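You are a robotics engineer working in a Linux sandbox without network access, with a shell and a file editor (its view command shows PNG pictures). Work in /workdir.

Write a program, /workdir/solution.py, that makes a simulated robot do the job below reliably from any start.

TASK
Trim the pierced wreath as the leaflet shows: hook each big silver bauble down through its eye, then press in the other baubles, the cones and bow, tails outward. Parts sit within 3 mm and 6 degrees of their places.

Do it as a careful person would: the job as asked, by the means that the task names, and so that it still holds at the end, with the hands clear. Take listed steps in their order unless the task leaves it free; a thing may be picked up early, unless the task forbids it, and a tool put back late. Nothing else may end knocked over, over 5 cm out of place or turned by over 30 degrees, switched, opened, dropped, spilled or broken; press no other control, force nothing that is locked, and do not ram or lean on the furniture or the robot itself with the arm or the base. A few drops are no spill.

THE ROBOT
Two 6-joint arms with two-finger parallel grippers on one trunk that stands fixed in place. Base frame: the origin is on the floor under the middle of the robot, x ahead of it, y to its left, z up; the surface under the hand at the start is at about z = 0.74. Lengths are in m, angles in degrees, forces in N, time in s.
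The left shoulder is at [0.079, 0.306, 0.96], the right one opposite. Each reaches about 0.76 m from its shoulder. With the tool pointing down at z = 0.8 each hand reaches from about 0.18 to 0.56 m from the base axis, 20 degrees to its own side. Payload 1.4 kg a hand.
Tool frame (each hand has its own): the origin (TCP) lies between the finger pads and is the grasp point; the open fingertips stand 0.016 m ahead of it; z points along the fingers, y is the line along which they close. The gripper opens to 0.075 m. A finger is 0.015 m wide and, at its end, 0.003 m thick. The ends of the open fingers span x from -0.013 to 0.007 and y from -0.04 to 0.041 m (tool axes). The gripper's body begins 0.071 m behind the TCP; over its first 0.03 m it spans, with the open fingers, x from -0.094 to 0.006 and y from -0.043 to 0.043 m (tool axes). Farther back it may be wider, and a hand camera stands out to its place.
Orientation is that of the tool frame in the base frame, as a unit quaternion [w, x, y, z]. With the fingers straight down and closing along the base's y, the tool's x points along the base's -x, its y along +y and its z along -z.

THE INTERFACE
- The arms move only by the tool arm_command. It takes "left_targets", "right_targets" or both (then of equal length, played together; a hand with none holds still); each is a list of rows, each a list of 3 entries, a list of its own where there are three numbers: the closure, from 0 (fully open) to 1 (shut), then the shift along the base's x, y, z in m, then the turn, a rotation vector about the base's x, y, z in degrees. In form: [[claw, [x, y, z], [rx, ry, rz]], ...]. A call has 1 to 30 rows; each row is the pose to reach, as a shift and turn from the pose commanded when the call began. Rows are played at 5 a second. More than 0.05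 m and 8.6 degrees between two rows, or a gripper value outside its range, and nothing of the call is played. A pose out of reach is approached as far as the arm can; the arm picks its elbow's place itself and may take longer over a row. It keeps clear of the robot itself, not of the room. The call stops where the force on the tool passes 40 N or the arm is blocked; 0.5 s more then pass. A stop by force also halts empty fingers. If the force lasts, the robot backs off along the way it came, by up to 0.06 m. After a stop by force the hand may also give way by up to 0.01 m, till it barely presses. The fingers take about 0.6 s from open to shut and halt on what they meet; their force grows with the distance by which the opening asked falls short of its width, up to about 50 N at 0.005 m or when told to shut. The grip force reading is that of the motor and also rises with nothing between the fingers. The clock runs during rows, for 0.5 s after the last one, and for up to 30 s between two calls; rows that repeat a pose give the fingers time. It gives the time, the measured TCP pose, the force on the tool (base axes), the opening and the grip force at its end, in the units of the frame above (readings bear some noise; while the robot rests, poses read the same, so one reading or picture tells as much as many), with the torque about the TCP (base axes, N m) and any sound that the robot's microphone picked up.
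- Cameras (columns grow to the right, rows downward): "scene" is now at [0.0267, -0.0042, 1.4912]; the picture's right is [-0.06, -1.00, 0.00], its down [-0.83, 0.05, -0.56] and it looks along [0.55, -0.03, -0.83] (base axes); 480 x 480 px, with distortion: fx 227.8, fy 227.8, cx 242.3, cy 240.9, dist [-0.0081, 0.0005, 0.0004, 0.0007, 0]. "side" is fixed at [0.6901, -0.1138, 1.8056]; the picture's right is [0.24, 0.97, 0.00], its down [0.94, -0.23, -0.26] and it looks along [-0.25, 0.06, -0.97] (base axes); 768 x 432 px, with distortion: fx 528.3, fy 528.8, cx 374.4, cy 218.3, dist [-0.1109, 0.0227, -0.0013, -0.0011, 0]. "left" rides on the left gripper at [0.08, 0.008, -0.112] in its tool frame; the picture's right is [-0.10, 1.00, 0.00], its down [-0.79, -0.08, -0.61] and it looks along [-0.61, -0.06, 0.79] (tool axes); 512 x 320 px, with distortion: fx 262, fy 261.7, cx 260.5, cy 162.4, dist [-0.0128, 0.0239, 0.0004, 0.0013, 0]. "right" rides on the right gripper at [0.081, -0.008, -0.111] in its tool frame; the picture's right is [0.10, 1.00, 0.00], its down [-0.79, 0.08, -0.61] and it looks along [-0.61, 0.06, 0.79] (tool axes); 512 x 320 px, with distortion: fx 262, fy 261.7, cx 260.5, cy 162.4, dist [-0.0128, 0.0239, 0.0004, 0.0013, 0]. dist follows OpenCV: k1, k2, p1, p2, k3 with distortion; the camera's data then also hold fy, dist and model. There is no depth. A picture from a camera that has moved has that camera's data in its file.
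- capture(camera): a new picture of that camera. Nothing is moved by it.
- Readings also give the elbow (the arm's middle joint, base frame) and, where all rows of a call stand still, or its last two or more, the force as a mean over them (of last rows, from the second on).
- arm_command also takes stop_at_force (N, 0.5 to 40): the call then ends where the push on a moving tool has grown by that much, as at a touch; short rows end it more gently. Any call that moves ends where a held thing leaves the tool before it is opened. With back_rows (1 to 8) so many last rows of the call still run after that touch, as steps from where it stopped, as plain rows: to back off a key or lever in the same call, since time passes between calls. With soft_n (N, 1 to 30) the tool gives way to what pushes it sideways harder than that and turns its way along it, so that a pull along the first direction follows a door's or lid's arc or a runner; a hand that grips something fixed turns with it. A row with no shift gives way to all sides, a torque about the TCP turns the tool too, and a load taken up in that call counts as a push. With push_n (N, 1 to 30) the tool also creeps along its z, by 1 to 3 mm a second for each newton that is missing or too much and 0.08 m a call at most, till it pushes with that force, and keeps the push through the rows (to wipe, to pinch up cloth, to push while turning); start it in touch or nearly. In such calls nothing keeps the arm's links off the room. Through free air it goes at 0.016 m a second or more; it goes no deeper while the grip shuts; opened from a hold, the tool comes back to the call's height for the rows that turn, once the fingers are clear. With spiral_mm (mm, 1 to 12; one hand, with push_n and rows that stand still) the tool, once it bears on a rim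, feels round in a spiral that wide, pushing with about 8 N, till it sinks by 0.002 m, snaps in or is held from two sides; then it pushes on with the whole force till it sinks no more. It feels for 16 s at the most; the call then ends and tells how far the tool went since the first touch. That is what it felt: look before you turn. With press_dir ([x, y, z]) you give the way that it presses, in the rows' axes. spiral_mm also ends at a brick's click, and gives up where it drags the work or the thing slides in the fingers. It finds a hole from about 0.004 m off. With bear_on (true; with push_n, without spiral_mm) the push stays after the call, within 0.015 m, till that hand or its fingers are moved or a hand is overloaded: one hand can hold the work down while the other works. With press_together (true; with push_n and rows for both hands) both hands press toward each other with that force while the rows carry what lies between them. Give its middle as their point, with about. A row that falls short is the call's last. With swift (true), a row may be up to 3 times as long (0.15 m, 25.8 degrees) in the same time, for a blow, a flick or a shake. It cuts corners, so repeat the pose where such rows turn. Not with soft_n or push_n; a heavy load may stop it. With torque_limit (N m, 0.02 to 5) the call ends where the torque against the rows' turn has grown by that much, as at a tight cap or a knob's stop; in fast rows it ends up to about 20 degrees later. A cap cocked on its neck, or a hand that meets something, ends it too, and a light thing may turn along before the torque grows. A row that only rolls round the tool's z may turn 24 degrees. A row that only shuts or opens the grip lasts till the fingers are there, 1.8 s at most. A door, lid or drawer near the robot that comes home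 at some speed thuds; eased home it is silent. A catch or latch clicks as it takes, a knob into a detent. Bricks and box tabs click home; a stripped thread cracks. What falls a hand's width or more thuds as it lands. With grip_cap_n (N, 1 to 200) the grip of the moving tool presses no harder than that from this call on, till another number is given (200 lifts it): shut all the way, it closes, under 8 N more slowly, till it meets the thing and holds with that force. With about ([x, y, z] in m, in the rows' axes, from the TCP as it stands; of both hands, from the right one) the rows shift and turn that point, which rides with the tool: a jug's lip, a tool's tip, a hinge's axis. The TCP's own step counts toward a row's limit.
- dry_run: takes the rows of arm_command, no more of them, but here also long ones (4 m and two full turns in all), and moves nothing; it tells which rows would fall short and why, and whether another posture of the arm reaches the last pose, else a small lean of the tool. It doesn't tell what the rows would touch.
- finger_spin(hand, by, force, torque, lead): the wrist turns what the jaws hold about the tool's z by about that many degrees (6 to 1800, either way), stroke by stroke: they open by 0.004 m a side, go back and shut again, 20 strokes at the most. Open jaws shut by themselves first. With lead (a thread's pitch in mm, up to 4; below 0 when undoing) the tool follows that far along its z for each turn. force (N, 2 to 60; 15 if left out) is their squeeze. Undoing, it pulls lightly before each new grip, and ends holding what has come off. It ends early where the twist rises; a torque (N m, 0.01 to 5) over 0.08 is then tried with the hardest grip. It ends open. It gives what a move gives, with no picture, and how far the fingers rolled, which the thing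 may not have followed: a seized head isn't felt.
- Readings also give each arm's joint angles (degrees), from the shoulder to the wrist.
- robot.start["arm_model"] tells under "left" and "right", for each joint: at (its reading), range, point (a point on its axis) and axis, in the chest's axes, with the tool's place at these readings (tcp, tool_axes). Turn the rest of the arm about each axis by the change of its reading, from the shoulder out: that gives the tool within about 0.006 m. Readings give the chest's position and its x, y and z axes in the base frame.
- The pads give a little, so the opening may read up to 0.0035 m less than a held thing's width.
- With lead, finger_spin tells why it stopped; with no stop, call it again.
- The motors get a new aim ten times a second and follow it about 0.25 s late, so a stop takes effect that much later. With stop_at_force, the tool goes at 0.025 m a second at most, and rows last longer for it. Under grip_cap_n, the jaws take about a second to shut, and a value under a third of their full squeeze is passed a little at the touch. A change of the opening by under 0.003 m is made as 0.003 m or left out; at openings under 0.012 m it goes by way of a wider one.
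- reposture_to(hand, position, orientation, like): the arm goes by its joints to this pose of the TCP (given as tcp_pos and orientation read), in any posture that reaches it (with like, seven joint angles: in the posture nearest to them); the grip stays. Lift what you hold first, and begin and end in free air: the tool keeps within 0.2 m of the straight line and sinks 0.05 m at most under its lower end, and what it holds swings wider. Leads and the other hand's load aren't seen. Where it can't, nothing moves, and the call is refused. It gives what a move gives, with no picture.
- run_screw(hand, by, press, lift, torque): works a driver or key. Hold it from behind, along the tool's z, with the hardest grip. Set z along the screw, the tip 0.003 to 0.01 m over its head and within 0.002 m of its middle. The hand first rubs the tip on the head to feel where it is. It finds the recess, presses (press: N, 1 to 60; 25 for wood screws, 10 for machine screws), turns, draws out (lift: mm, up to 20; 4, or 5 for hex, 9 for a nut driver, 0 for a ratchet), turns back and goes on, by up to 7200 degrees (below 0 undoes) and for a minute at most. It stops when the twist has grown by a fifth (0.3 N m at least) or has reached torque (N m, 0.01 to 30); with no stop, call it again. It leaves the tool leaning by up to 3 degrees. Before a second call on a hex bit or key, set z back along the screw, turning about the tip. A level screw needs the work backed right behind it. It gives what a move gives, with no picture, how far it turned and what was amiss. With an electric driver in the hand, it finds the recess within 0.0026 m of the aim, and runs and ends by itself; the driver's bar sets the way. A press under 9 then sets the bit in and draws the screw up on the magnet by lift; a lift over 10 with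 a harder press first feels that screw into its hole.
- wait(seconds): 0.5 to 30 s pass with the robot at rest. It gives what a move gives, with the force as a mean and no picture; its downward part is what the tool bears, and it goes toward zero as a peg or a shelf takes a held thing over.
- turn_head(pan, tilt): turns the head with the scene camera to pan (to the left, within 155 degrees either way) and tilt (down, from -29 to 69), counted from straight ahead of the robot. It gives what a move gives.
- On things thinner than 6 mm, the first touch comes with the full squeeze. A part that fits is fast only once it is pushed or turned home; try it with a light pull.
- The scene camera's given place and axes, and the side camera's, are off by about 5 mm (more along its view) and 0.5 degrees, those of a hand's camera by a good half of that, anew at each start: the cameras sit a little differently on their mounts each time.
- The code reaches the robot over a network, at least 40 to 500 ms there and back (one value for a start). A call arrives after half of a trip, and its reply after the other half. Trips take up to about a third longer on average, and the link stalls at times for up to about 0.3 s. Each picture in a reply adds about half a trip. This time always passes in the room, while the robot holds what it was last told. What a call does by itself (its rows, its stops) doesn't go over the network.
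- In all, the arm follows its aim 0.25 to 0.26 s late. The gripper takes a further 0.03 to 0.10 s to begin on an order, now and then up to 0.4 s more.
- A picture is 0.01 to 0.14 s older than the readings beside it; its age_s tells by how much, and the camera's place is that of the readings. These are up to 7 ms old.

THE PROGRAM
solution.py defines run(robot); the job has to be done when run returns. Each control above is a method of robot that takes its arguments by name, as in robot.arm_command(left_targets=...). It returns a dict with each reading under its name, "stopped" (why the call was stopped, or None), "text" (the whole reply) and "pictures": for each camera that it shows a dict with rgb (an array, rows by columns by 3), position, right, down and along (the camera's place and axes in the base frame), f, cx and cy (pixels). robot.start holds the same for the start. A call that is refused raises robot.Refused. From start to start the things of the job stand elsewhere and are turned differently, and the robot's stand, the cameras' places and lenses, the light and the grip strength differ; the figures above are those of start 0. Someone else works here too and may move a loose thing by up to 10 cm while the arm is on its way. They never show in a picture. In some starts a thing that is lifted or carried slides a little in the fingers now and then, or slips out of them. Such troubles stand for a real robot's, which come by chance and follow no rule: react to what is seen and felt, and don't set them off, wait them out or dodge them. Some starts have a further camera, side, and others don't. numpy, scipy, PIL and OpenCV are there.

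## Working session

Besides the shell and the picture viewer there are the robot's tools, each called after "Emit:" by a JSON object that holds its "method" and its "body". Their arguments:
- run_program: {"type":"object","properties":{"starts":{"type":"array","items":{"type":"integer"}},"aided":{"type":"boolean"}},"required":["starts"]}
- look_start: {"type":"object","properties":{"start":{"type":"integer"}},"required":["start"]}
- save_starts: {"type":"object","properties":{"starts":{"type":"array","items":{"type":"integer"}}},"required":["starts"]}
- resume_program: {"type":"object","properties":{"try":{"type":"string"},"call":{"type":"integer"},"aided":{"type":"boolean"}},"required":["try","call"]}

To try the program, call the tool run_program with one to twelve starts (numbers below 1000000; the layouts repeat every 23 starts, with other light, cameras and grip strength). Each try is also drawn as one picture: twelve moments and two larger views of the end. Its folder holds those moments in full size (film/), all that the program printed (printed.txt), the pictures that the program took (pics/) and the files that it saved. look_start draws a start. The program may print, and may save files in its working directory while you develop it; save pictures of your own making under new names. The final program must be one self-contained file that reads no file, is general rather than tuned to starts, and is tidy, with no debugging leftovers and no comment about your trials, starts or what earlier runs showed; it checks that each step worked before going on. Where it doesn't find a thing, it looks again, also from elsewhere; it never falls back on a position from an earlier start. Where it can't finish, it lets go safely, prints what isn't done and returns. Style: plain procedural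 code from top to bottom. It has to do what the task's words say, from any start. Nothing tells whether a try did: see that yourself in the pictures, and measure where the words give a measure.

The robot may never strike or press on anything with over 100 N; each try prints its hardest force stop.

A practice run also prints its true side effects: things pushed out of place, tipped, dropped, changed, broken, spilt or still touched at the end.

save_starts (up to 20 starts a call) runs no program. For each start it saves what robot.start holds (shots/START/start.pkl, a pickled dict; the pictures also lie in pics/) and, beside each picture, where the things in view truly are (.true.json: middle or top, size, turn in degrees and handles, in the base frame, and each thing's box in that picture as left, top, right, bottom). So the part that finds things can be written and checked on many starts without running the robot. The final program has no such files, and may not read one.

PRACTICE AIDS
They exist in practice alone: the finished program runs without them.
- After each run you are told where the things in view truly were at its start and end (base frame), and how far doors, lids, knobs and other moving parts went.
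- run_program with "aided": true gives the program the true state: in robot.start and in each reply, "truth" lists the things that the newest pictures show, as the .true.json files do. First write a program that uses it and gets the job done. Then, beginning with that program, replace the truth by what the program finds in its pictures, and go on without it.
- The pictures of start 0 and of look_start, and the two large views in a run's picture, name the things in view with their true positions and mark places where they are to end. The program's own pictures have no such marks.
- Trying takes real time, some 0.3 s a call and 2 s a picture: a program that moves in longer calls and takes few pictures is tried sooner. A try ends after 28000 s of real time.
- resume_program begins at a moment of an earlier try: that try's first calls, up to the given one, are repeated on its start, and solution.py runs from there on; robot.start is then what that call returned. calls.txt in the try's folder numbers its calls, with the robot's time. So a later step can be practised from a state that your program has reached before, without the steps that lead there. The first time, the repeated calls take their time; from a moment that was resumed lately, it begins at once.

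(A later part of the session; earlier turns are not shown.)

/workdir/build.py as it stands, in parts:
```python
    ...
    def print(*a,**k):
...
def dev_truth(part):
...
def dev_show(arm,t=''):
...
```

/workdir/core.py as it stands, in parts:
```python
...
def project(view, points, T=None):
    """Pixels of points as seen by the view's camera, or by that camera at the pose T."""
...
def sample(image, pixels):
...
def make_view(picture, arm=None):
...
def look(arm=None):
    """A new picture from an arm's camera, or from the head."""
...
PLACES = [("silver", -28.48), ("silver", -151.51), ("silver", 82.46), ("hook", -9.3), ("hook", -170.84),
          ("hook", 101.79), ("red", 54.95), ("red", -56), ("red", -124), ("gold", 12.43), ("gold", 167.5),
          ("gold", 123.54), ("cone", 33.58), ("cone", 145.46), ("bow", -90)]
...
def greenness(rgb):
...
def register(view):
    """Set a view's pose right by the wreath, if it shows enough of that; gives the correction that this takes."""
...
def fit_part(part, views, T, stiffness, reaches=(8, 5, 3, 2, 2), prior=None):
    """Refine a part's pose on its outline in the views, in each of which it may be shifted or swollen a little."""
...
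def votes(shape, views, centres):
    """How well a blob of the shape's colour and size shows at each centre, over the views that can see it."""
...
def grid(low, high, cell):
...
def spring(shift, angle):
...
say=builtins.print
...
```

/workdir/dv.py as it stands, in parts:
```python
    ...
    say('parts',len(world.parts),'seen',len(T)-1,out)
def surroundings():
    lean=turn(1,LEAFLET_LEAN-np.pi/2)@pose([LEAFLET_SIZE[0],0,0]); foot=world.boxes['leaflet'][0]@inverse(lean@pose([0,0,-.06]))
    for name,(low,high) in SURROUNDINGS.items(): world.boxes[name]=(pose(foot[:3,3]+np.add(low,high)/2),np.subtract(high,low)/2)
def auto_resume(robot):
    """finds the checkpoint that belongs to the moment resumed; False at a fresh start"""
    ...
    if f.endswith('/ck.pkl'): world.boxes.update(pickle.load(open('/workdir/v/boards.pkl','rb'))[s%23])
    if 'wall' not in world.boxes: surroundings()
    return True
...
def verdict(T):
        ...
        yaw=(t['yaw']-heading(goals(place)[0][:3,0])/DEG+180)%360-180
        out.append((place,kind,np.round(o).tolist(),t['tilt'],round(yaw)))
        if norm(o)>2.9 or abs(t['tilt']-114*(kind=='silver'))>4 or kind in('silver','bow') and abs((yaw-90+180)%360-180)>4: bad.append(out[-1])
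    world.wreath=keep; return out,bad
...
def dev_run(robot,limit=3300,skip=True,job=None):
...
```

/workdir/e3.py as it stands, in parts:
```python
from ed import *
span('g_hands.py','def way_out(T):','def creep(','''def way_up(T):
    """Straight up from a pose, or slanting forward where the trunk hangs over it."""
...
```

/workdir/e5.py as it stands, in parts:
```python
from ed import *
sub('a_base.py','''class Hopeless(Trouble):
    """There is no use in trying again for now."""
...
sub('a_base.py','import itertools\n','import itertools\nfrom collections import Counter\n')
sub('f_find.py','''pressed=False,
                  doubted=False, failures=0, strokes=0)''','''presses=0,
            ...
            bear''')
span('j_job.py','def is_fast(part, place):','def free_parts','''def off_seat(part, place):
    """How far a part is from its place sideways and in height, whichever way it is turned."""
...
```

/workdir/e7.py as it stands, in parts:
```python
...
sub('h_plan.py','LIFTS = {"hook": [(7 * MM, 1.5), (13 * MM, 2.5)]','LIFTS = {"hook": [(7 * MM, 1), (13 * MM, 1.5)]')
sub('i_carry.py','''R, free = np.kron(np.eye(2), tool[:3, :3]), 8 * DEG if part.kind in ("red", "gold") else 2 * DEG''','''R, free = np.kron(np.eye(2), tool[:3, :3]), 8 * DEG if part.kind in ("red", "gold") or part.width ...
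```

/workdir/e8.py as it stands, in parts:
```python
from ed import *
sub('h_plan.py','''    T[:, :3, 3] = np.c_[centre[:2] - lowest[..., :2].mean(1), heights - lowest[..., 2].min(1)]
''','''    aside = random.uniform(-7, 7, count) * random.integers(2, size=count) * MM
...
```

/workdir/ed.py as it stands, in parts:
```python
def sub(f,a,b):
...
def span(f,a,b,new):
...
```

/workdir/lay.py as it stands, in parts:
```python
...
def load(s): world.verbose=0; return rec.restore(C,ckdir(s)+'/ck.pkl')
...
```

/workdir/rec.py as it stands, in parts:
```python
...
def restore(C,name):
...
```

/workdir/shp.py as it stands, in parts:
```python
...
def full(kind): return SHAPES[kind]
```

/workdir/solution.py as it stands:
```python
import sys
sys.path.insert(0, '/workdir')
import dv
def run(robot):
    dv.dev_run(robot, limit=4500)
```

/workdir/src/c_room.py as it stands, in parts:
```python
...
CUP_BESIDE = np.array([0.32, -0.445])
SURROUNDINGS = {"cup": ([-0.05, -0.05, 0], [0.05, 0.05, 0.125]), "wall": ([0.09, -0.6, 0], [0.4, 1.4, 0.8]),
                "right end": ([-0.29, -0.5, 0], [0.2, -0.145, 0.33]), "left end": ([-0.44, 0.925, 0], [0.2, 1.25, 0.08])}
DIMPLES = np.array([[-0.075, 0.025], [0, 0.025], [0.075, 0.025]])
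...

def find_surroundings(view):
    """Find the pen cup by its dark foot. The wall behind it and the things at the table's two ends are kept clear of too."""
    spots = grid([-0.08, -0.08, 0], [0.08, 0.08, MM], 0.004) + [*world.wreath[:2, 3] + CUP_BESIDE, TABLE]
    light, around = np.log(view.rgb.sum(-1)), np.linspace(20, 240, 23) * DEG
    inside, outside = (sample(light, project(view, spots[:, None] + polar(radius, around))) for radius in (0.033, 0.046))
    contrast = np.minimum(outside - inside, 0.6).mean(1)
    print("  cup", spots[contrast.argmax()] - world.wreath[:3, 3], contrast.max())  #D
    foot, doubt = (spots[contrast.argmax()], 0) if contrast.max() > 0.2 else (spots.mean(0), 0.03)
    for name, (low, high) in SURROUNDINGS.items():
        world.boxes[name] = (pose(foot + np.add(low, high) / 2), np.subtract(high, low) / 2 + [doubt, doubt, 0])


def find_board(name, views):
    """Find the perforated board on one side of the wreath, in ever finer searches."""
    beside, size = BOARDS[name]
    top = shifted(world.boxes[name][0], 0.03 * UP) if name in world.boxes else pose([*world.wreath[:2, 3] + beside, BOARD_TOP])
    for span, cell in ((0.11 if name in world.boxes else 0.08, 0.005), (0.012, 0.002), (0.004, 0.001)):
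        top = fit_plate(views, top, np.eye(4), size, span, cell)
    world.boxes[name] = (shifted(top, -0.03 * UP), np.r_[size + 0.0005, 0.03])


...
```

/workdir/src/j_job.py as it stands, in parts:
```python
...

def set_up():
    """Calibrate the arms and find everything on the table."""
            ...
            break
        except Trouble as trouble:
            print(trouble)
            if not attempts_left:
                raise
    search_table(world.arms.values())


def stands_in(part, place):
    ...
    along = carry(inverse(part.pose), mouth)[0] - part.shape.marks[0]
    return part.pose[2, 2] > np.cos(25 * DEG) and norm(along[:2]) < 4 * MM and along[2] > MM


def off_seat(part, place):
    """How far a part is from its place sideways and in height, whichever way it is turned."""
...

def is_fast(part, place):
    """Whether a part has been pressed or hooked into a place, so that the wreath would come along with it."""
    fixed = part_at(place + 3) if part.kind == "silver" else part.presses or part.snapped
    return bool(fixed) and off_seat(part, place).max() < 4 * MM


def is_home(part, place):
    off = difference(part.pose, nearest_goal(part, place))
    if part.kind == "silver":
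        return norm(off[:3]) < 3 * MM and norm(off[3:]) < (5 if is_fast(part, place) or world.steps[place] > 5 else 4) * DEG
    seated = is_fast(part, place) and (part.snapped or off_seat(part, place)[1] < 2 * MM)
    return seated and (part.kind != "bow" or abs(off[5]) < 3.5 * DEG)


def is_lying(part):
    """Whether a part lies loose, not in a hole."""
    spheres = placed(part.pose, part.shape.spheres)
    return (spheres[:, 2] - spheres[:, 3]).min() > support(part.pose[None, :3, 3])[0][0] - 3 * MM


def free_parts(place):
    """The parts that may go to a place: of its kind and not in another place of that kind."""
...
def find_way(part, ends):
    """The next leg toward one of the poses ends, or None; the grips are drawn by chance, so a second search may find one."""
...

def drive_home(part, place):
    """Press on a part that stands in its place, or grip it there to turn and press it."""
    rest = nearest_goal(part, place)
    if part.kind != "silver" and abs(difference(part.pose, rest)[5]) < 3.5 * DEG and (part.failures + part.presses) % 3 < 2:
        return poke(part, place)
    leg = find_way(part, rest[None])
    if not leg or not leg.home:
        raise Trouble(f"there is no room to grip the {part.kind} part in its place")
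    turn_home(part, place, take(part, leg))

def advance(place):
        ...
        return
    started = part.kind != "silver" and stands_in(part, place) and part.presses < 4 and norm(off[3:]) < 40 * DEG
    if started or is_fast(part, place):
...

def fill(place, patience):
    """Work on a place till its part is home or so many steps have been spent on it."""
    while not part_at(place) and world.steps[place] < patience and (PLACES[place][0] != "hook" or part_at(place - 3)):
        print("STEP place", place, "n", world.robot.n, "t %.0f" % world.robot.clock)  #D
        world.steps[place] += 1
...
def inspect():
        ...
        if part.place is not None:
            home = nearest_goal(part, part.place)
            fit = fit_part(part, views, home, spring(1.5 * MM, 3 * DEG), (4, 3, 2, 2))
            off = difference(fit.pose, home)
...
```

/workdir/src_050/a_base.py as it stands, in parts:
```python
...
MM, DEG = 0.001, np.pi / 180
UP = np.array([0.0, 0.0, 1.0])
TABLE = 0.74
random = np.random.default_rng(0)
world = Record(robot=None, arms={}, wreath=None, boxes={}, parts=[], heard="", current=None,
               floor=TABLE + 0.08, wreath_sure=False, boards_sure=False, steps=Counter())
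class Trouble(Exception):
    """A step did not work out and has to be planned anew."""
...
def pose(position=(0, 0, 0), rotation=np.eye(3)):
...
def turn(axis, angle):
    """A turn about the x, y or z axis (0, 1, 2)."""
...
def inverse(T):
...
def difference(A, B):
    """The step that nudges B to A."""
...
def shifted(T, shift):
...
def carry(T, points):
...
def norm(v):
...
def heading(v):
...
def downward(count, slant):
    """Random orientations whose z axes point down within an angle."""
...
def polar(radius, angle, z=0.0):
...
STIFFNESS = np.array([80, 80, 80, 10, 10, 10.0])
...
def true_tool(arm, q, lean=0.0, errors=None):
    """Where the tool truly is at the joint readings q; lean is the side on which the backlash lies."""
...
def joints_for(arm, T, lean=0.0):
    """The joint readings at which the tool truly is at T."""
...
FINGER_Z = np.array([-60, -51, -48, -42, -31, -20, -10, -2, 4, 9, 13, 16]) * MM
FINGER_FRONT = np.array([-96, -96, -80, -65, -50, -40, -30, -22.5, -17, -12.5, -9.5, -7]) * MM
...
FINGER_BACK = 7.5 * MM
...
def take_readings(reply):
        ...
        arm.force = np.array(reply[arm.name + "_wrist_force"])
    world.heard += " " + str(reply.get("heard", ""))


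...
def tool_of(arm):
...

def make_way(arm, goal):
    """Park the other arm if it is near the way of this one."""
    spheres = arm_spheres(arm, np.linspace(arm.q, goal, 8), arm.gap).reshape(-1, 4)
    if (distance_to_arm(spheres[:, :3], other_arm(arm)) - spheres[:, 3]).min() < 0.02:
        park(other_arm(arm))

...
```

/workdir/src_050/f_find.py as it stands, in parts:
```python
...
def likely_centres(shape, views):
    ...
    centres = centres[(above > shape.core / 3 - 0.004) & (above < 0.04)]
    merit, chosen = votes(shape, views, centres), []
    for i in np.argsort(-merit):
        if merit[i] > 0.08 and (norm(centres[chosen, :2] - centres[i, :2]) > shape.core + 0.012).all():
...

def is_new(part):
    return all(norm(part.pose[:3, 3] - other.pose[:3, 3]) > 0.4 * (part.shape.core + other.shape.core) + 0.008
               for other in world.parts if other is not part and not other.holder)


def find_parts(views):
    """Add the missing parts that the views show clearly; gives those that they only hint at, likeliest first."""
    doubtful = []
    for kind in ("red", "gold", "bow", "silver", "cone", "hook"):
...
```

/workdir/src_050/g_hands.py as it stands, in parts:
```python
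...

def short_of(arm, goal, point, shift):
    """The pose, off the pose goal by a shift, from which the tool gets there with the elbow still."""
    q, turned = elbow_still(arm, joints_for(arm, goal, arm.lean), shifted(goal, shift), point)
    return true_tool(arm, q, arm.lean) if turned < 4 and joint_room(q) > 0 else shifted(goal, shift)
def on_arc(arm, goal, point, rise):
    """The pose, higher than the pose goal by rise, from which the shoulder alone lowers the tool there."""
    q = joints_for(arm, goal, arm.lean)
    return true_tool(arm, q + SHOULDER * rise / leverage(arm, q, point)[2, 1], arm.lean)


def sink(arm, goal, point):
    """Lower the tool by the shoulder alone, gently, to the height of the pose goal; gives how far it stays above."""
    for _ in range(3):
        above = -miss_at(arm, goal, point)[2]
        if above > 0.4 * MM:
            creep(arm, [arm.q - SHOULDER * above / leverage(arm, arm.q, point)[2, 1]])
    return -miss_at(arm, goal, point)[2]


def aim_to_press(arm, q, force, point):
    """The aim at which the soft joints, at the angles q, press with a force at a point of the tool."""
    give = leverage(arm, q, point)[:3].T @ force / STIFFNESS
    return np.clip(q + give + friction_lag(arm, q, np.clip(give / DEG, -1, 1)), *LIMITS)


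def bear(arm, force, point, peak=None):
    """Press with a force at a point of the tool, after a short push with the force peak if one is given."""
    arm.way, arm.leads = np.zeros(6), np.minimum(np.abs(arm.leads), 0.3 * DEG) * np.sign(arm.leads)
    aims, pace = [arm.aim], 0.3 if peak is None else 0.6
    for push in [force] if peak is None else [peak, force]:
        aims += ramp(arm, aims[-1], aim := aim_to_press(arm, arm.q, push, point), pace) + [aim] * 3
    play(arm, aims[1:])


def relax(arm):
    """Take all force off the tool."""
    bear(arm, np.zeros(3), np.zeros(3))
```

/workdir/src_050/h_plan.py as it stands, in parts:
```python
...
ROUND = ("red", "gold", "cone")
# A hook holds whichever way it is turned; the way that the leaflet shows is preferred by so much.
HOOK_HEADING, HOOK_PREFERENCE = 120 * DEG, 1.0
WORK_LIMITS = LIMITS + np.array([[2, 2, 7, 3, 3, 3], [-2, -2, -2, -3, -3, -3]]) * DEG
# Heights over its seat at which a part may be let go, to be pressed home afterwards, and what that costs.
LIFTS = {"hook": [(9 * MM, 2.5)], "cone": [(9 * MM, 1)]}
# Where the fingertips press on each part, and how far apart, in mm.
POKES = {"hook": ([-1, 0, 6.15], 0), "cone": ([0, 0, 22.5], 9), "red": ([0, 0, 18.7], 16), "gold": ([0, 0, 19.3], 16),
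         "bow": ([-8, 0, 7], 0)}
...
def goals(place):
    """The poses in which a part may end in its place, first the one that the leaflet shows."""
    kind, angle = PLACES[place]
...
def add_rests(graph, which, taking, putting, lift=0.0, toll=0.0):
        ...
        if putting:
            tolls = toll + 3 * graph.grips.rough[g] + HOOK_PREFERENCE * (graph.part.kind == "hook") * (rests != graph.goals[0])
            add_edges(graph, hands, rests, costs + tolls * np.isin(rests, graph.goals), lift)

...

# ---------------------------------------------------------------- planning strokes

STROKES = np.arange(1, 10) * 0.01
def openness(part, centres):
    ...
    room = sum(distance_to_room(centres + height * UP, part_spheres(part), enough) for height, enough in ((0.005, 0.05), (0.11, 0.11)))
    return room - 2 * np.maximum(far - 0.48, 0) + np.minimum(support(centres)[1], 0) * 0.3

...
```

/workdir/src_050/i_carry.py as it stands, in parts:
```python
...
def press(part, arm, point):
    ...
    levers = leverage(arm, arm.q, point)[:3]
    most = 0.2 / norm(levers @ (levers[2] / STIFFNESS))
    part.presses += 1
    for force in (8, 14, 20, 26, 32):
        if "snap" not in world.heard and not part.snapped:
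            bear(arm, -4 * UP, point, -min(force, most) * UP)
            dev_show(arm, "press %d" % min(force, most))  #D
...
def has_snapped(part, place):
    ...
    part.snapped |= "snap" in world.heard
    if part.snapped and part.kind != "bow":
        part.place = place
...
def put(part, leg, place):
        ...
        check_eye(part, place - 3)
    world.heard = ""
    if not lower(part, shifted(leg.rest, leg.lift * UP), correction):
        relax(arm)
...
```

```bash
cd /workdir && cat > e9.py <<'EOF'
from ed import *
# surroundings: the green pieces
span('c_room.py','def find_surroundings','def find_board','''def find_surroundings(view):
    """Find the pen cup by its dark foot, and the green pieces of another kit in front of it.
    The wall behind the cup and the things at the table's two ends are kept clear of too."""
    spots = grid([-0.08, -0.08, 0], [0.08, 0.08, MM], 0.004) + [*world.wreath[:2, 3] + CUP_BESIDE, TABLE]
    light, around = np.log(view.rgb.sum(-1)), np.linspace(20, 240, 23) * DEG
    inside, outside = (sample(light, project(view, spots[:, None] + polar(radius, around))) for radius in (0.033, 0.046))
    contrast = np.minimum(outside - inside, 0.6).mean(1)
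    foot, doubt = (spots[contrast.argmax()], 0) if contrast.max() > 0.2 else (spots.mean(0), 0.03)
    for name, (low, high) in SURROUNDINGS.items():
        world.boxes[name] = (pose(foot + np.add(low, high) / 2), np.subtract(high, low) / 2 + [doubt, doubt, 0])
    spots = foot + grid([-0.5, -0.3, 0], [-0.15, 0.03, MM], 0.003)
    green = spots[greenness(sample(view.rgb, project(view, spots))) > 0.2]
    if len(green) > 100:
        low, high = np.percentile(green, [2, 98], axis=0)
        world.boxes["other kit"] = (pose((low + high) / 2), (high - low) / 2 + [0, 0, 0.035])


''')
# E, H, clock
sub('a_base.py','''def make_way(arm, goal):''','''def make_way(arm, goal, room=0.02):''')
sub('a_base.py','''- spheres[:, 3]).min() < 0.02:
        park(other_arm(arm))''','''- spheres[:, 3]).min() < room:
        park(other_arm(arm))''')
sub('a_base.py','''    world.heard += " " + str(reply.get("heard", ""))''','''    world.heard += " " + str(reply.get("heard", ""))
    world.clock = reply["clock"]''')
sub('a_base.py','''world = Record(robot=None, arms={}, wreath=None, boxes={}, parts=[], heard="", current=None,''','''world = Record(robot=None, clock=0, arms={}, wreath=None, boxes={}, parts=[], heard="", current=None,''')
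sub('g_hands.py','''def short_of(arm, goal, point, shift):''','''def joints_at(arm, goal):
    q = joints_for(arm, goal, arm.lean)
    if np.isnan(q).any():
        raise Trouble(f"the {arm.name} arm does not reach")
    return q


def short_of(arm, goal, point, shift):''')
sub('g_hands.py','''elbow_still(arm, joints_for(arm, goal, arm.lean), shifted(goal, shift), point)''','''elbow_still(arm, joints_at(arm, goal), shifted(goal, shift), point)''')
sub('g_hands.py','''    q = joints_for(arm, goal, arm.lean)
    return true_tool(arm, q + SHOULDER''','''    q = joints_at(arm, goal)
    return true_tool(arm, q + SHOULDER''')
# finding
sub('f_find.py','''    merit, chosen = votes(shape, views, centres), []
''','''    hollows = carry(world.boxes["left"][0], np.c_[DIMPLES, np.full(3, 0.053)])[:3 * (shape.kind == "silver")]
    centres = np.vstack([hollows, centres])
    merit, chosen = votes(shape, views, centres) + 0.1 * (np.arange(len(centres)) < len(hollows)), []
''')
span('f_find.py','def is_new(part)','def find_parts','''def is_new(part):
    """Whether a part lies apart from the known ones, and is no mere drawing on the leaflet."""
    centre, others = part.pose[:3, 3], [other for other in world.parts if other is not part and not other.holder]
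    return (all(norm(centre - other.pose[:3, 3]) > 0.4 * (part.shape.core + other.shape.core) + 0.008 for other in others)
            and distance_to_box(centre, world.boxes["leaflet"]) > part.shape.radius - 0.016)


''')
# planning
span('h_plan.py','# A hook holds whichever','WORK_LIMITS','''HOOK_HEADING = 126 * DEG
''')
sub('h_plan.py','''LIFTS = {"hook": [(9 * MM, 2.5)]''','''LIFTS = {"hook": [(9 * MM, 6)]''')
sub('h_plan.py','''"hook": ([-1, 0, 6.15], 0)''','''"hook": ([-2, 0, 6.15], 0)''')
sub('h_plan.py','''    """The poses in which a part may end in its place, first the one that the leaflet shows."""''','''    """The poses in which a part may be put in its place, first the one that the leaflet shows.
    A hook that is put in turned another way has to be swung round afterwards."""''')
sub('h_plan.py','''            tolls = toll + 3 * graph.grips.rough[g] + HOOK_PREFERENCE * (graph.part.kind == "hook") * (rests != graph.goals[0])
''','''            swings = norm(difference(graph.rests[some], graph.rests[1])[r, 3:]) * (graph.part.kind == "hook")
            tolls = toll + 3 * graph.grips.rough[g] + 1.2 * (swings > DEG) + swings / 2
''')
sub('h_plan.py','''    return room - 2 * np.maximum(far - 0.48, 0) + np''','''    return room - 2 * np.maximum(far - 0.48, 0) - 4 * np.maximum(far - 0.58, 0) + np''')
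sub('h_plan.py','''# ---------------------------------------------------------------- planning strokes
''','''# ---------------------------------------------------------------- planning to swing a hook

FINGERTIPS = np.array([[x, side * np.interp(z, FINGER_Z, FINGER_THICKNESS), z] for z in np.arange(17) * MM for side in (-1, 0, 1)
                       for x in np.linspace(np.interp(z, FINGER_Z, FINGER_FRONT), FINGER_BACK, 8)])


def swing_left(part, place):
    """By how much a hook in its place has yet to be swung about its long leg, on the side away from its bauble."""
    home = goals(place)[0]
    bauble = heading(goals(place - 3)[0, :3, 3] - carry(home, part.shape.marks)[0])
    now, wanted = ((heading(T[:3, 0]) - bauble) % (2 * np.pi) for T in (part.pose, home))
    return wanted - now


def swung(part, angle):
    return part.pose @ pose(part.shape.marks[0]) @ turn(2, angle) @ pose(-part.shape.marks[0])


def beside_bead(hook, R, sense):
    """Tool poses with the orientations R at which the shut fingertips meet the side of an upright hook's bead,
    so as to swing it in a sense (+1 or -1)."""
    x, y, z = np.moveaxis(FINGERTIPS @ np.swapaxes(hook[:3, :3].T @ R, 1, 2), -1, 0)
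    rise = -5 * MM - z.min(1)
    ahead = np.where(z + rise[:, None] < 6 * MM, sense * y, -1)
    leading = np.exp((ahead - ahead.max(1, keepdims=True)) / (1.5 * MM))
    out = 3 * MM - (x * leading).sum(1) / leading.sum(1)
    aside = (ahead + np.where(x + out[:, None] < 6.5 * MM, 3.95 * MM, 0.7 * MM)).max(1)
    return pose(carry(hook, np.c_[out, -sense * aside, rise]), R)


def plan_swing(part, angle):
    """Tool poses along which the fingertips swing a seated hook by an angle, or by as much of it as there is room for."""
    sense, options = np.sign(angle), []
    for share in (1, 0.6, 0.3):
        hooks, R = swung(part, np.linspace(0, share * angle, int(share * abs(angle) / (20 * DEG)) + 2)), downward(3000, 65 * DEG)[:, :3, :3]
        paths = np.array([beside_bead(hook, R, sense) for hook in hooks[[0, *range(len(hooks))]]])
        paths[0] = shifted(paths[0], -3 * MM * sense * hooks[0, :3, 1])
        hidden = np.maximum(-sense * R[:, :, 0] @ hooks[-1, :3, 1], 0)
        for arm in world.arms.values():
            costs = strain(joints_for(arm, paths)).max(0)
            for hook, T in zip(hooks, paths[[0, *range(2, len(paths))]]):
                if len(k := np.flatnonzero(np.isfinite(costs))):
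                    grips = inverse(hook) @ T[k]
                    costs[k] = np.maximum(costs[k], crowding(arm, part, hook[None][0 * k], grips, 0.0 * k, 0 * k))
            k = np.argmin(costs := costs + 1.5 * (1 + R[:, 2, 2]) + hidden + 2 * (1 - share))
            options.append(Record(arm=arm, grip=inverse(part.pose) @ paths[0, k], path=paths[:, k], end=hooks[-1], cost=costs[k]))
    print("  swing by %.0f" % (angle / DEG), [round(float(option.cost), 1) for option in options])  #D
    best = min(options, key=lambda option: option.cost)
    if np.isinf(best.cost):
        raise Trouble("there is no room to swing the hook")
    return best


# ---------------------------------------------------------------- planning strokes
''')
# carrying
sub('i_carry.py','''    most = 0.2 / norm(levers @ (levers[2] / STIFFNESS))
    part.presses += 1
    for force in (8, 14, 20, 26, 32):
        if "snap" not in world.heard and not part.snapped:
''','''    start, most = tool_of(arm), 0.2 / norm(levers @ (levers[2] / STIFFNESS))
    part.presses += 1
    for force in (8, 14, 20, 26, 32):
        if "snap" not in world.heard and not part.snapped and norm(miss_at(arm, start, point)[:2]) < 5 * MM:
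''')
sub('i_carry.py','''    if part.snapped and part.kind != "bow":''','''    if part.snapped and part.kind in ROUND:''')
sub('i_carry.py','''    world.heard = ""
    if not lower(part''','''    make_way(arm, arm.q, 0.045)
    world.heard = ""
    if not lower(part''')
sub('i_carry.py','''    sink(arm, goal, point)
    bear(arm, -3 * UP, point)
    press(part, arm, point)
    if has_snapped(part, place):
        part.pose = rest
    glide(arm, shifted(tool_of(arm), 0.015 * UP))
    glide(arm, shifted(goal, APPROACH * UP), PINCH, 0.008)''','''    sink(arm, goal, point)
    if (height := part.pose[2, 3] - rest[2, 3]) > 4 * MM:
        glide(arm, shifted(goal, (2 * MM - height) * UP), point, 0.003)
    bear(arm, -3 * UP, point)
    press(part, arm, point)
    if has_snapped(part, place):
        part.pose = rest
    glide(arm, shifted(tool_of(arm), 0.015 * UP))
    glide(arm, shifted(goal, APPROACH * UP), PINCH, 0.008)


def fit_swung(part, place, views):
    """The pose of a seated hook, which can only have swung about its long leg."""
    home = nearest_goal(part, place)
    twist = np.r_[9 * MM * home[:3, 1], UP] * 10 * DEG
    fit = fit_part(part, views, home, np.linalg.inv(np.linalg.inv(spring(0.4 * MM, DEG)) + np.outer(twist, twist)))
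    print("  swung", difference(fit.pose, goals(place)[0]) * np.repeat([1e3, 1 / DEG], 3), fit.met, fit.expected, "sd %.1f" % (fit.covariance[5, 5] ** .5 / DEG), dev_truth(part))  #D
    return fit.pose if share_met(fit) > 0.4 else home


def swing(part, place):
    """Swing a seated hook round with the fingertips: nearly all the way, and then in small pushes as the pictures tell."""
    part.pose = nearest_goal(part, place)
    angle = swing_left(part, place)
    sense = np.sign(angle)
    stroke = plan_swing(part, sense * max(abs(angle) - 6 * DEG, DEG))
    arm, push = stroke.arm, sense * stroke.end[:3, 1]
    path = inverse(approach(part, stroke, 0)) @ stroke.path
    try:
        reach_in(arm, path[0], way_up(path[0]), False)
        part.pose = stroke.end
        for T in path[2:]:
            glide(arm, T, PINCH, 0.003)
        for _ in range(6):
            dev_show(arm, "swung %s" % (miss_at(arm, path[-1], PINCH) * np.repeat([1e3, 1 / DEG], 3)))  #D
            register(view := look(arm))
            part.pose = fit_swung(part, place, [view])
            if not 1.5 * DEG < (left := sense * swing_left(part, place)) < 25 * DEG:
                break
            glide(arm, shifted(tool_of(arm), 9 * MM * left * push))
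    finally:
        glide(arm, shifted(tool_of(arm), -3 * MM * push))
        glide(arm, shifted(tool_of(arm), APPROACH * way_up(tool_of(arm))), PINCH, 0.008)''')
# the job
sub('j_job.py','''    return part.pose[2, 2] > np.cos(25 * DEG) and''','''    return part.pose[2, 2] > np.cos(42 * DEG) and''')
span('j_job.py','def is_fast','def is_lying','''def is_fast(part, place):
    """Whether a part has been pressed or hooked into a place, so that the wreath would come along with it."""
    fixed = part.presses or part.snapped
    if part.kind == "silver":
        fixed = any(hook.kind == "hook" and is_fast(hook, place + 3) for hook in world.parts)
    return bool(fixed) and off_seat(part, place).max() < 4 * MM


def is_seated(part, place):
    """Whether a part was heard to snap into a place, or shows as deep in it after much pressing."""
    return is_fast(part, place) and (part.snapped or part.presses > 2 and off_seat(part, place)[1] < 1.5 * MM)


def is_home(part, place):
    off = difference(part.pose, goals(place)[0])
    if part.kind == "silver":
        return norm(off[:3]) < 3 * MM and norm(off[3:]) < (5 if is_fast(part, place) or world.steps[place] > 5 else 4) * DEG
    return is_seated(part, place) and (part.kind in ROUND or abs(off[5]) < 3.5 * DEG)


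''')
span('j_job.py','def drive_home','    leg = find_way(part, rest[None])','''def drive_home(part, place):
    """Press on a part that stands in its place, swing it round, or grip it there to turn and press it."""
    rest = nearest_goal(part, place)
    off = difference(part.pose, rest)
    if part.kind == "hook" and is_seated(part, place):
        return swing(part, place)
    if part.kind != "silver" and abs(off[5]) < 3.5 * DEG and norm(off[3:]) < 15 * DEG and (part.failures + part.presses) % 3 < 2:
        return poke(part, place)
''')
sub('j_job.py','''    off = difference(part.pose, nearest_goal(part, place))
    print("  off"''','''    if part.kind == "hook" and is_seated(part, place):
        part.pose = fit_swung(part, place, part.views)
    off = difference(part.pose, nearest_goal(part, place))
    print("  off"''')
sub('j_job.py','part.presses < 4 and norm(off[3:]) < 40 * DEG','part.presses < 4 and norm(off[3:]) < 45 * DEG')
sub('j_job.py','''    while not part_at(place) and world.steps[place] < patience and (PLACES[place][0] != "hook" or part_at(place - 3)):
''','''    ready = PLACES[place][0] != "hook" or part_at(place - 3)
    while ready and not part_at(place) and world.steps[place] < patience and world.clock < TIME_LIMIT:
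''')
sub('j_job.py','''        except Trouble as trouble:
            print(trouble)
            if world.current:
                world.current.failures += 1
''','''        except (Trouble, ValueError) as trouble:
            print(trouble)
            print(__import__("traceback").format_exc() * isinstance(trouble, ValueError), end="")  #D
            if world.current:
                world.current.failures += 1
        ready = PLACES[place][0] != "hook" or part_at(place - 3)
''')
sub('j_job.py','''            home = nearest_goal(part, part.place)
''','''            home = nearest_goal(part, part.place) if part.kind in ROUND else goals(part.place)[0]
''')
sub('j_job.py','''def set_up():''','''TIME_LIMIT = 9000


def set_up():''')
span('j_job.py','def fill(','        print("STEP place"','''def is_due(place):
    """Whether a place is still to be filled, and can be: a hook needs its bauble."""
    return not part_at(place) and (PLACES[place][0] != "hook" or part_at(place - 3) is not None)


def fill(place, patience):
    """Work on a place till its part is home or so many steps have been spent on it."""
    while is_due(place) and world.steps[place] < patience and world.clock < TIME_LIMIT:
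''')
sub('j_job.py','''        ready = PLACES[place][0] != "hook" or part_at(place - 3)
''','')
EOF
python3 e9.py && python3 build.py && python3 lint.py core; sed -n '/^def dev_/,/^def [a-ce-z]/p' build.py | head -60; cat rec.py | head -70
```

```text
unused ['run', 'say']
def dev_truth(part):
    T=[t for t in getattr(world.robot,'truth',None) or [] if KIND.get(t['name'])==part.kind]
    if not T: return ''
    t=min(T,key=lambda t:norm(np.array(t['centre'])-part.pose[:3,3])); return 'TRUE',t['centre'],round(t['yaw'],1),t['tilt']
def dev_checkpoint():
    import rec,sys
    take_readings(world.robot.wait(seconds=.5)); rec.checkpoint(sys.modules[__name__],'ck_%d.pkl'%world.robot.n,None,0)
def dev_show(arm,t=''):
    print('  ',t,'t=%.0f n=%d'%(world.robot.clock,world.robot.n),'tool',tool_of(arm)[:3,3]*1e3,'F',arm.force,'gap %.1f'%(arm.gap*1e3),world.heard.replace('None','').split())
def dev_mark(name,part,T,extra=None):
    import rec,sys
    if world.robot is None: return
    rec.checkpoint(sys.modules[__name__],'d_%04d_%s_%s.pkl'%(world.robot.n,name,part.kind),(part,T,extra,getattr(world.robot,'truth',None)),part)
    ims=[]
    for v in part.views:
        u=project(v,T[None,:3,3])[0]; r=.055/norm(T[:3,3]-v.pose[:3,3])*v.focal[0]; k=130/r; M=np.array([[k,0,130-k*u[0]],[0,k,130-k*u[1]]])
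        c=cv2.warpAffine((255*np.clip((v.rgb-12)/255,0,1)**.8*(.7+.3*v.free[...,None])).astype(np.uint8),M,(260,260),flags=cv2.INTER_CUBIC)
        p,n,_=outline(part.shape,v,T)
        for x in project(v,carry(T,p))@M[:,:2].T+M[:,2]: cv2.circle(c,tuple(np.round(x*16).astype(int)),8,(0,255,0),-1,cv2.LINE_AA,4)
        ims.append(c)
    cv2.imwrite('m_%04d_%s_%s.png'%(world.robot.n,name,part.kind),np.hstack(ims)[:,:,::-1])
'''
if __name__=='__main__':
    open('/workdir/core.py','w').write(source()+DEV)
    if 'final' in sys.argv: open('/workdir/solution.py','w').write(''.join(l for l in source().splitlines(True) if not l.rstrip().endswith('#D')))
# development wrapper: records every call and reply
import pickle,time,cv2,copy,numpy as np
class TimeUp(Exception): pass
class Rec:
    def __init__(s,robot): s.robot=robot; s.start=robot.start; s.Refused=robot.Refused; s.log=[]; s.truth=robot.start.get('truth'); s.n=0; s.last=robot.start; s.clock=0; s.known=[]; s.limit=1e9
    def __getattr__(s,name):
        f=getattr(s.robot,name)
        def g(**kw):
            s.n+=1; r=f(**kw)
            if r.get('truth'): s.truth=r['truth']; s.watch()
            if s.clock>s.limit: s.limit=1e9; raise TimeUp()
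            s.last=r; s.clock=r.get('clock',s.clock)
            return r
        return g
    def watch(s):
        T=s.truth; d=lambda a,b:np.linalg.norm(np.subtract(a['centre'],b['centre']))+1e3*(a['name']!=b['name'])
        K=list(s.known); new=[]
        for t in T:
            k=min(K,key=lambda k:d(k,t),default=None)
            if k is not None and d(k,t)<.0016 and abs(k['tilt']-t['tilt'])<3: K.remove(k)
            else: new.append(t)
        for t in new:
            k=min(K,key=lambda k:d(k,t),default=None); total={'pierced wreath':1,'velvet bow':1,'stemmed pine cone':2}.get(t['name'],3)
            if k is not None and d(k,t)<10 and (d(k,t)<.02 or sum(x['name']==t['name'] for x in s.known)>=total):
                K.remove(k); s.known.remove(k)
                with open('log.txt','a') as f: print('      MOVED',t['name'].split()[-2:],k['centre'],k['yaw'],k['tilt'],'->',t['centre'],t['yaw'],t['tilt'],'n',s.n,file=f)
            s.known.append(t)
def packview(v):
    d={k:x for k,x in vars(v).items() if k not in('rgb','free','arm') and isinstance(x,(np.ndarray,float,int,str))}
    d['gains']=v.arm.gains if v.arm else np.ones(3,np.float32); d['rgb']=cv2.imencode('.png',np.clip(v.rgb/d['gains']-11.5,0,255).astype(np.uint8))[1]; d['free']=cv2.imencode('.png',v.free.astype(np.uint8))[1]; d['arm']=v.arm.name if v.arm else None
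    return d
def unpackview(d,C):
    v=C.Record(**d); v.cues={}; v.slack=d.get('slack',1); v.rgb=(cv2.imdecode(d['rgb'],1).astype(np.float32)+12)*d.get('gains',np.float32(1)); v.free=cv2.imdecode(d['free'],0).astype(np.float32); v.arm=C.world.arms.get(d['arm']); return v
def checkpoint(C,name,extra=None,only=None):
    """pickles the world; views are packed, shapes go by name"""
    class P(pickle.Pickler):
        def persistent_id(s,o):
            if isinstance(o,C.Record) and hasattr(o,'rgb'): return ('view',pickle.dumps(packview(o)))
            if isinstance(o,C.Record) and hasattr(o,'solids'): return ('shape',o.kind)
            if o is C.world.robot: return ('robot',0)
    keep=[(p,p.views) for p in C.world.parts if p is not only and p is not getattr(C.world,'current',None)]
    for p,v in keep: p.views=[]
    w=dict(vars(C.world))
    if only is not None: w.pop('surveyed',None)
    with open(name,'wb') as f: P(f).dump((w,C.world.robot.n,extra))
    for p,v in keep: p.views=v
def restore(C,name):
    views=[]
    class U(pickle.Unpickler):
        def persistent_load(s,k):
            if k[0]=='shape': return C.SHAPES[k[1]]
            if k[0]=='robot': return C.world.robot
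            d=pickle.loads(k[1]); v=unpackview(d,C); views.append((v,d['arm'])); return v
    w,n,extra=U(open(name,'rb')).load()
    vars(C.world).update(w)
    for v,a in views: v.arm=C.world.arms.get(a)
    if C.world.robot is not None: C.world.robot.n=n
    return extra
```

```bash
cd /workdir && python3 - <<'EOF'
s=open('dv.py').read()
a=s.index('def surroundings():'); b=s.index('def auto_resume')
s=s[:a]+'''def surroundings(s):
    import glob,json
    for d in sorted(glob.glob('/workdir/runs/0[345]*_start*'),key=lambda d:int(d.split('start')[1])!=s):
        F=[x for x in sorted(glob.glob(d+'/pics/*_scene.png'),key=lambda f:int(f.split('/')[-1].split('_')[0])) if '000_' not in x]
        if int(d.split('start')[1])%23==s%23 and F and len(glob.glob(d+'/pics/*'))>100 and d.split('/')[-1][:3] in ('046','050'): break
    f=F[0]; j=json.load(open(f[:-4]+'.json')) if glob.glob(f[:-4]+'.json') else json.load(open(d+'/pics/000_scene.json'))
    j['rgb']=cv2.imread(f)[...,::-1]; world.boxes.pop('back',0); find_surroundings(make_view(j))
'''+s[b:]
s=s.replace("if 'wall' not in world.boxes: surroundings()","if 'cup' not in world.boxes: surroundings(s)")
s=s.replace("""        out.append((place,kind,np.round(o)""","""        if kind=='hook': yaw=(t['yaw']-W['yaw']+90+180)%360-180
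        if kind=='bow': o[2]-=3
        out.append((place,kind,np.round(o)""")
s=s.replace("kind in('silver','bow') and abs","kind in('red','gold') and t['centre'][2]>.7855 or kind in('silver','bow','hook') and abs")
open('dv.py','w').write(s)
EOF
cat > x_swing.py <<'EOF'
import sys
sys.path.insert(0, '/workdir')
import dv
from dv import *
def job():
    for p in world.parts:
        if p.kind=='hook' and p.place is not None: p.place=None
    for place in (3,4,5): world.steps[place]=0; fill(place,4)
def run(robot):
    dv.dev_run(robot, limit=robot.start['clock']+600, job=job)
EOF
cp x_swing.py solution.py
cat > t82.py <<'EOF'
from dv import *
C.print=lambda *a: say(*a)
rec.restore(C,'runs/050_start43/ck_584.pkl'); surroundings(43)
say({k:(np.round(v[0][:3,3],3).tolist(),np.round(v[1],3).tolist()) for k,v in world.boxes.items()})
for p in world.parts:
    if p.kind=='hook':
        say(p.place,p.snapped,swing_left(p,p.place)/DEG); t=time.time(); p.pose=nearest_goal(p,p.place)
        S=plan_swing(p,swing_left(p,p.place)); say(S.arm.name,S.path[:,:3,3]*1e3,S.path[0,:3,:3],time.time()-t)
EOF
python3 t82.py
```

```text
{'leaflet': ([0.732, 0.09, 0.846], [0.163, 0.22, 0.068]), 'wall': ([0.976, 0.049, 1.14], [0.155, 1.0, 0.4]), 'right end': ([0.686, -0.674, 0.905], [0.245, 0.178, 0.165]), 'left end': ([0.611, 0.736, 0.78], [0.32, 0.162, 0.04]), 'left': ([0.42, 0.393, 0.737], [0.121, 0.071, 0.03]), 'right': ([0.404, -0.201, 0.737], [0.151, 0.071, 0.03]), 'cup': ([0.731, -0.351, 0.802], [0.05, 0.05, 0.062]), 'other kit': ([0.401, -0.497, 0.74], [0.104, 0.086, 0.035])}
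3 True 5.9999999985282
  swing by 6 [0.0, 0.0, 0.8, 0.8, 1.4, 1.4]
right [[419.57 -27.42 796.04]
 [418.06 -24.83 796.04]
 [418.09 -22.95 796.04]] [[-0.69  0.72  0.06]
 [ 0.72  0.7  -0.04]
 [-0.07  0.02 -1.  ]] 3.5020554065704346
5 True -84.00000005739737
  swing by -84 [0.1, 0.3, 0.8, 1.1, 1.4, 1.7]
left [[503.75 111.76 795.82]
 [506.34 113.27 795.82]
 [507.77 118.   795.82]
 [510.72 121.8  795.82]
 [515.28 124.28 795.82]
 [522.23 125.51 795.82]
 [531.01 127.1  795.82]] [[-0.82 -0.56  0.13]
 [-0.58  0.8  -0.16]
 [-0.02 -0.2  -0.98]] 4.652885675430298
4 True 5.9999999985282
  swing by 6 [0.0, 0.2, 0.8, 1.0, 1.4, 1.5]
left [[418.66 193.78 795.58]
 [417.15 196.37 795.58]
 [417.48 197.69 795.58]] [[-0.49  0.87 -0.01]
 [ 0.87  0.49  0.  ]
 [ 0.01 -0.01 -1.  ]] 3.5000967979431152
```

Emit:
{"method": "resume_program", "body": {"try": "050_start43", "call": 584, "aided": true}}

```text
start 43: the program ran to its end; ended at 1626 s after 212 calls; force stops 0; side effects: none; picture: runs/051_start43/film.png
truly, at the start (base frame, m): pierced wreath middle [0.417, 0.087, 0.756], turned -90.0 degrees; big eyed bauble middle [0.336, 0.412, 0.786], turned -143.0 degrees; big eyed bauble middle [0.411, 0.42, 0.786], turned -143.0 degrees; big eyed bauble middle [0.485, 0.428, 0.786], turned -143.0 degrees; beaded wreath hook middle [0.256, 0.331, 0.744], turned 16.0 degrees; capless red bauble middle [0.28, -0.166, 0.782], turned -90.0 degrees; capless gold bauble middle [0.381, -0.309, 0.758], turned -50.0 degrees; beaded wreath hook middle [0.268, 0.285, 0.744], turned 81.0 degrees; capless red bauble middle [0.342, -0.166, 0.782], turned -90.0 degrees; capless gold bauble middle [0.342, -0.238, 0.782], turned -90.0 degrees; beaded wreath hook middle [0.504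, 0.328, 0.764], turned 35.0 degrees; capless red bauble middle [0.492, -0.084, 0.766], turned 85.0 degrees; capless gold bauble middle [0.262, -0.299, 0.758], turned 57.0 degrees; stemmed pine cone middle [0.387, -0.111, 0.753], turned 70.0 degrees; stemmed pine cone middle [0.494, -0.343, 0.753], turned -109.0 degrees; velvet bow middle [0.599, -0.191, 0.754], turned 21.0 degrees
truly, at the end (base frame, m): pierced wreath middle [0.423, 0.089, 0.756], turned -90.0 degrees; big eyed bauble middle [0.377, -0.013, 0.788], turned 72.0 degrees; big eyed bauble middle [0.377, 0.19, 0.788], turned 109.0 degrees; big eyed bauble middle [0.533, 0.083, 0.788], turned -176.0 degrees; beaded wreath hook middle [0.412, 0.205, 0.769], turned -91.0 degrees; capless red bauble middle [0.28, -0.166, 0.782], turned -90.0 degrees; capless gold bauble middle [0.381, -0.309, 0.758], turned -50.0 degrees; beaded wreath hook middle [0.412, -0.017, 0.77], turned -92.0 degrees; capless red bauble middle [0.342, -0.166, 0.782], turned -90.0 degrees; capless gold bauble middle [0.342, -0.238, 0.782], turned -90.0 degrees; beaded wreath hook middle [0.54, 0.116, 0.77], turned -103.0 degrees; capless red bauble middle [0.492, -0.084, 0.766], turned 85.0 degrees; capless gold bauble middle [0.262, -0.299, 0.758], turned 57.0 degrees; stemmed pine cone middle [0.387, -0.111, 0.753], turned 70.0 degrees; stemmed pine cone middle [0.494, -0.343, 0.753], turned -109.0 degrees; velvet bow middle [0.599, -0.191, 0.754], turned 21.0 degrees
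resumed /workdir/runs/050_start43/ck_584.pkl 0.0
t 1626 unfilled [5, 6, 7, 8, 9, 10, 11, 12, 13, 14] steps [2, 2, 2, 2, 2, 4, 0, 0, 0, 0, 0, 0, 0, 0, 0]
bad []
```

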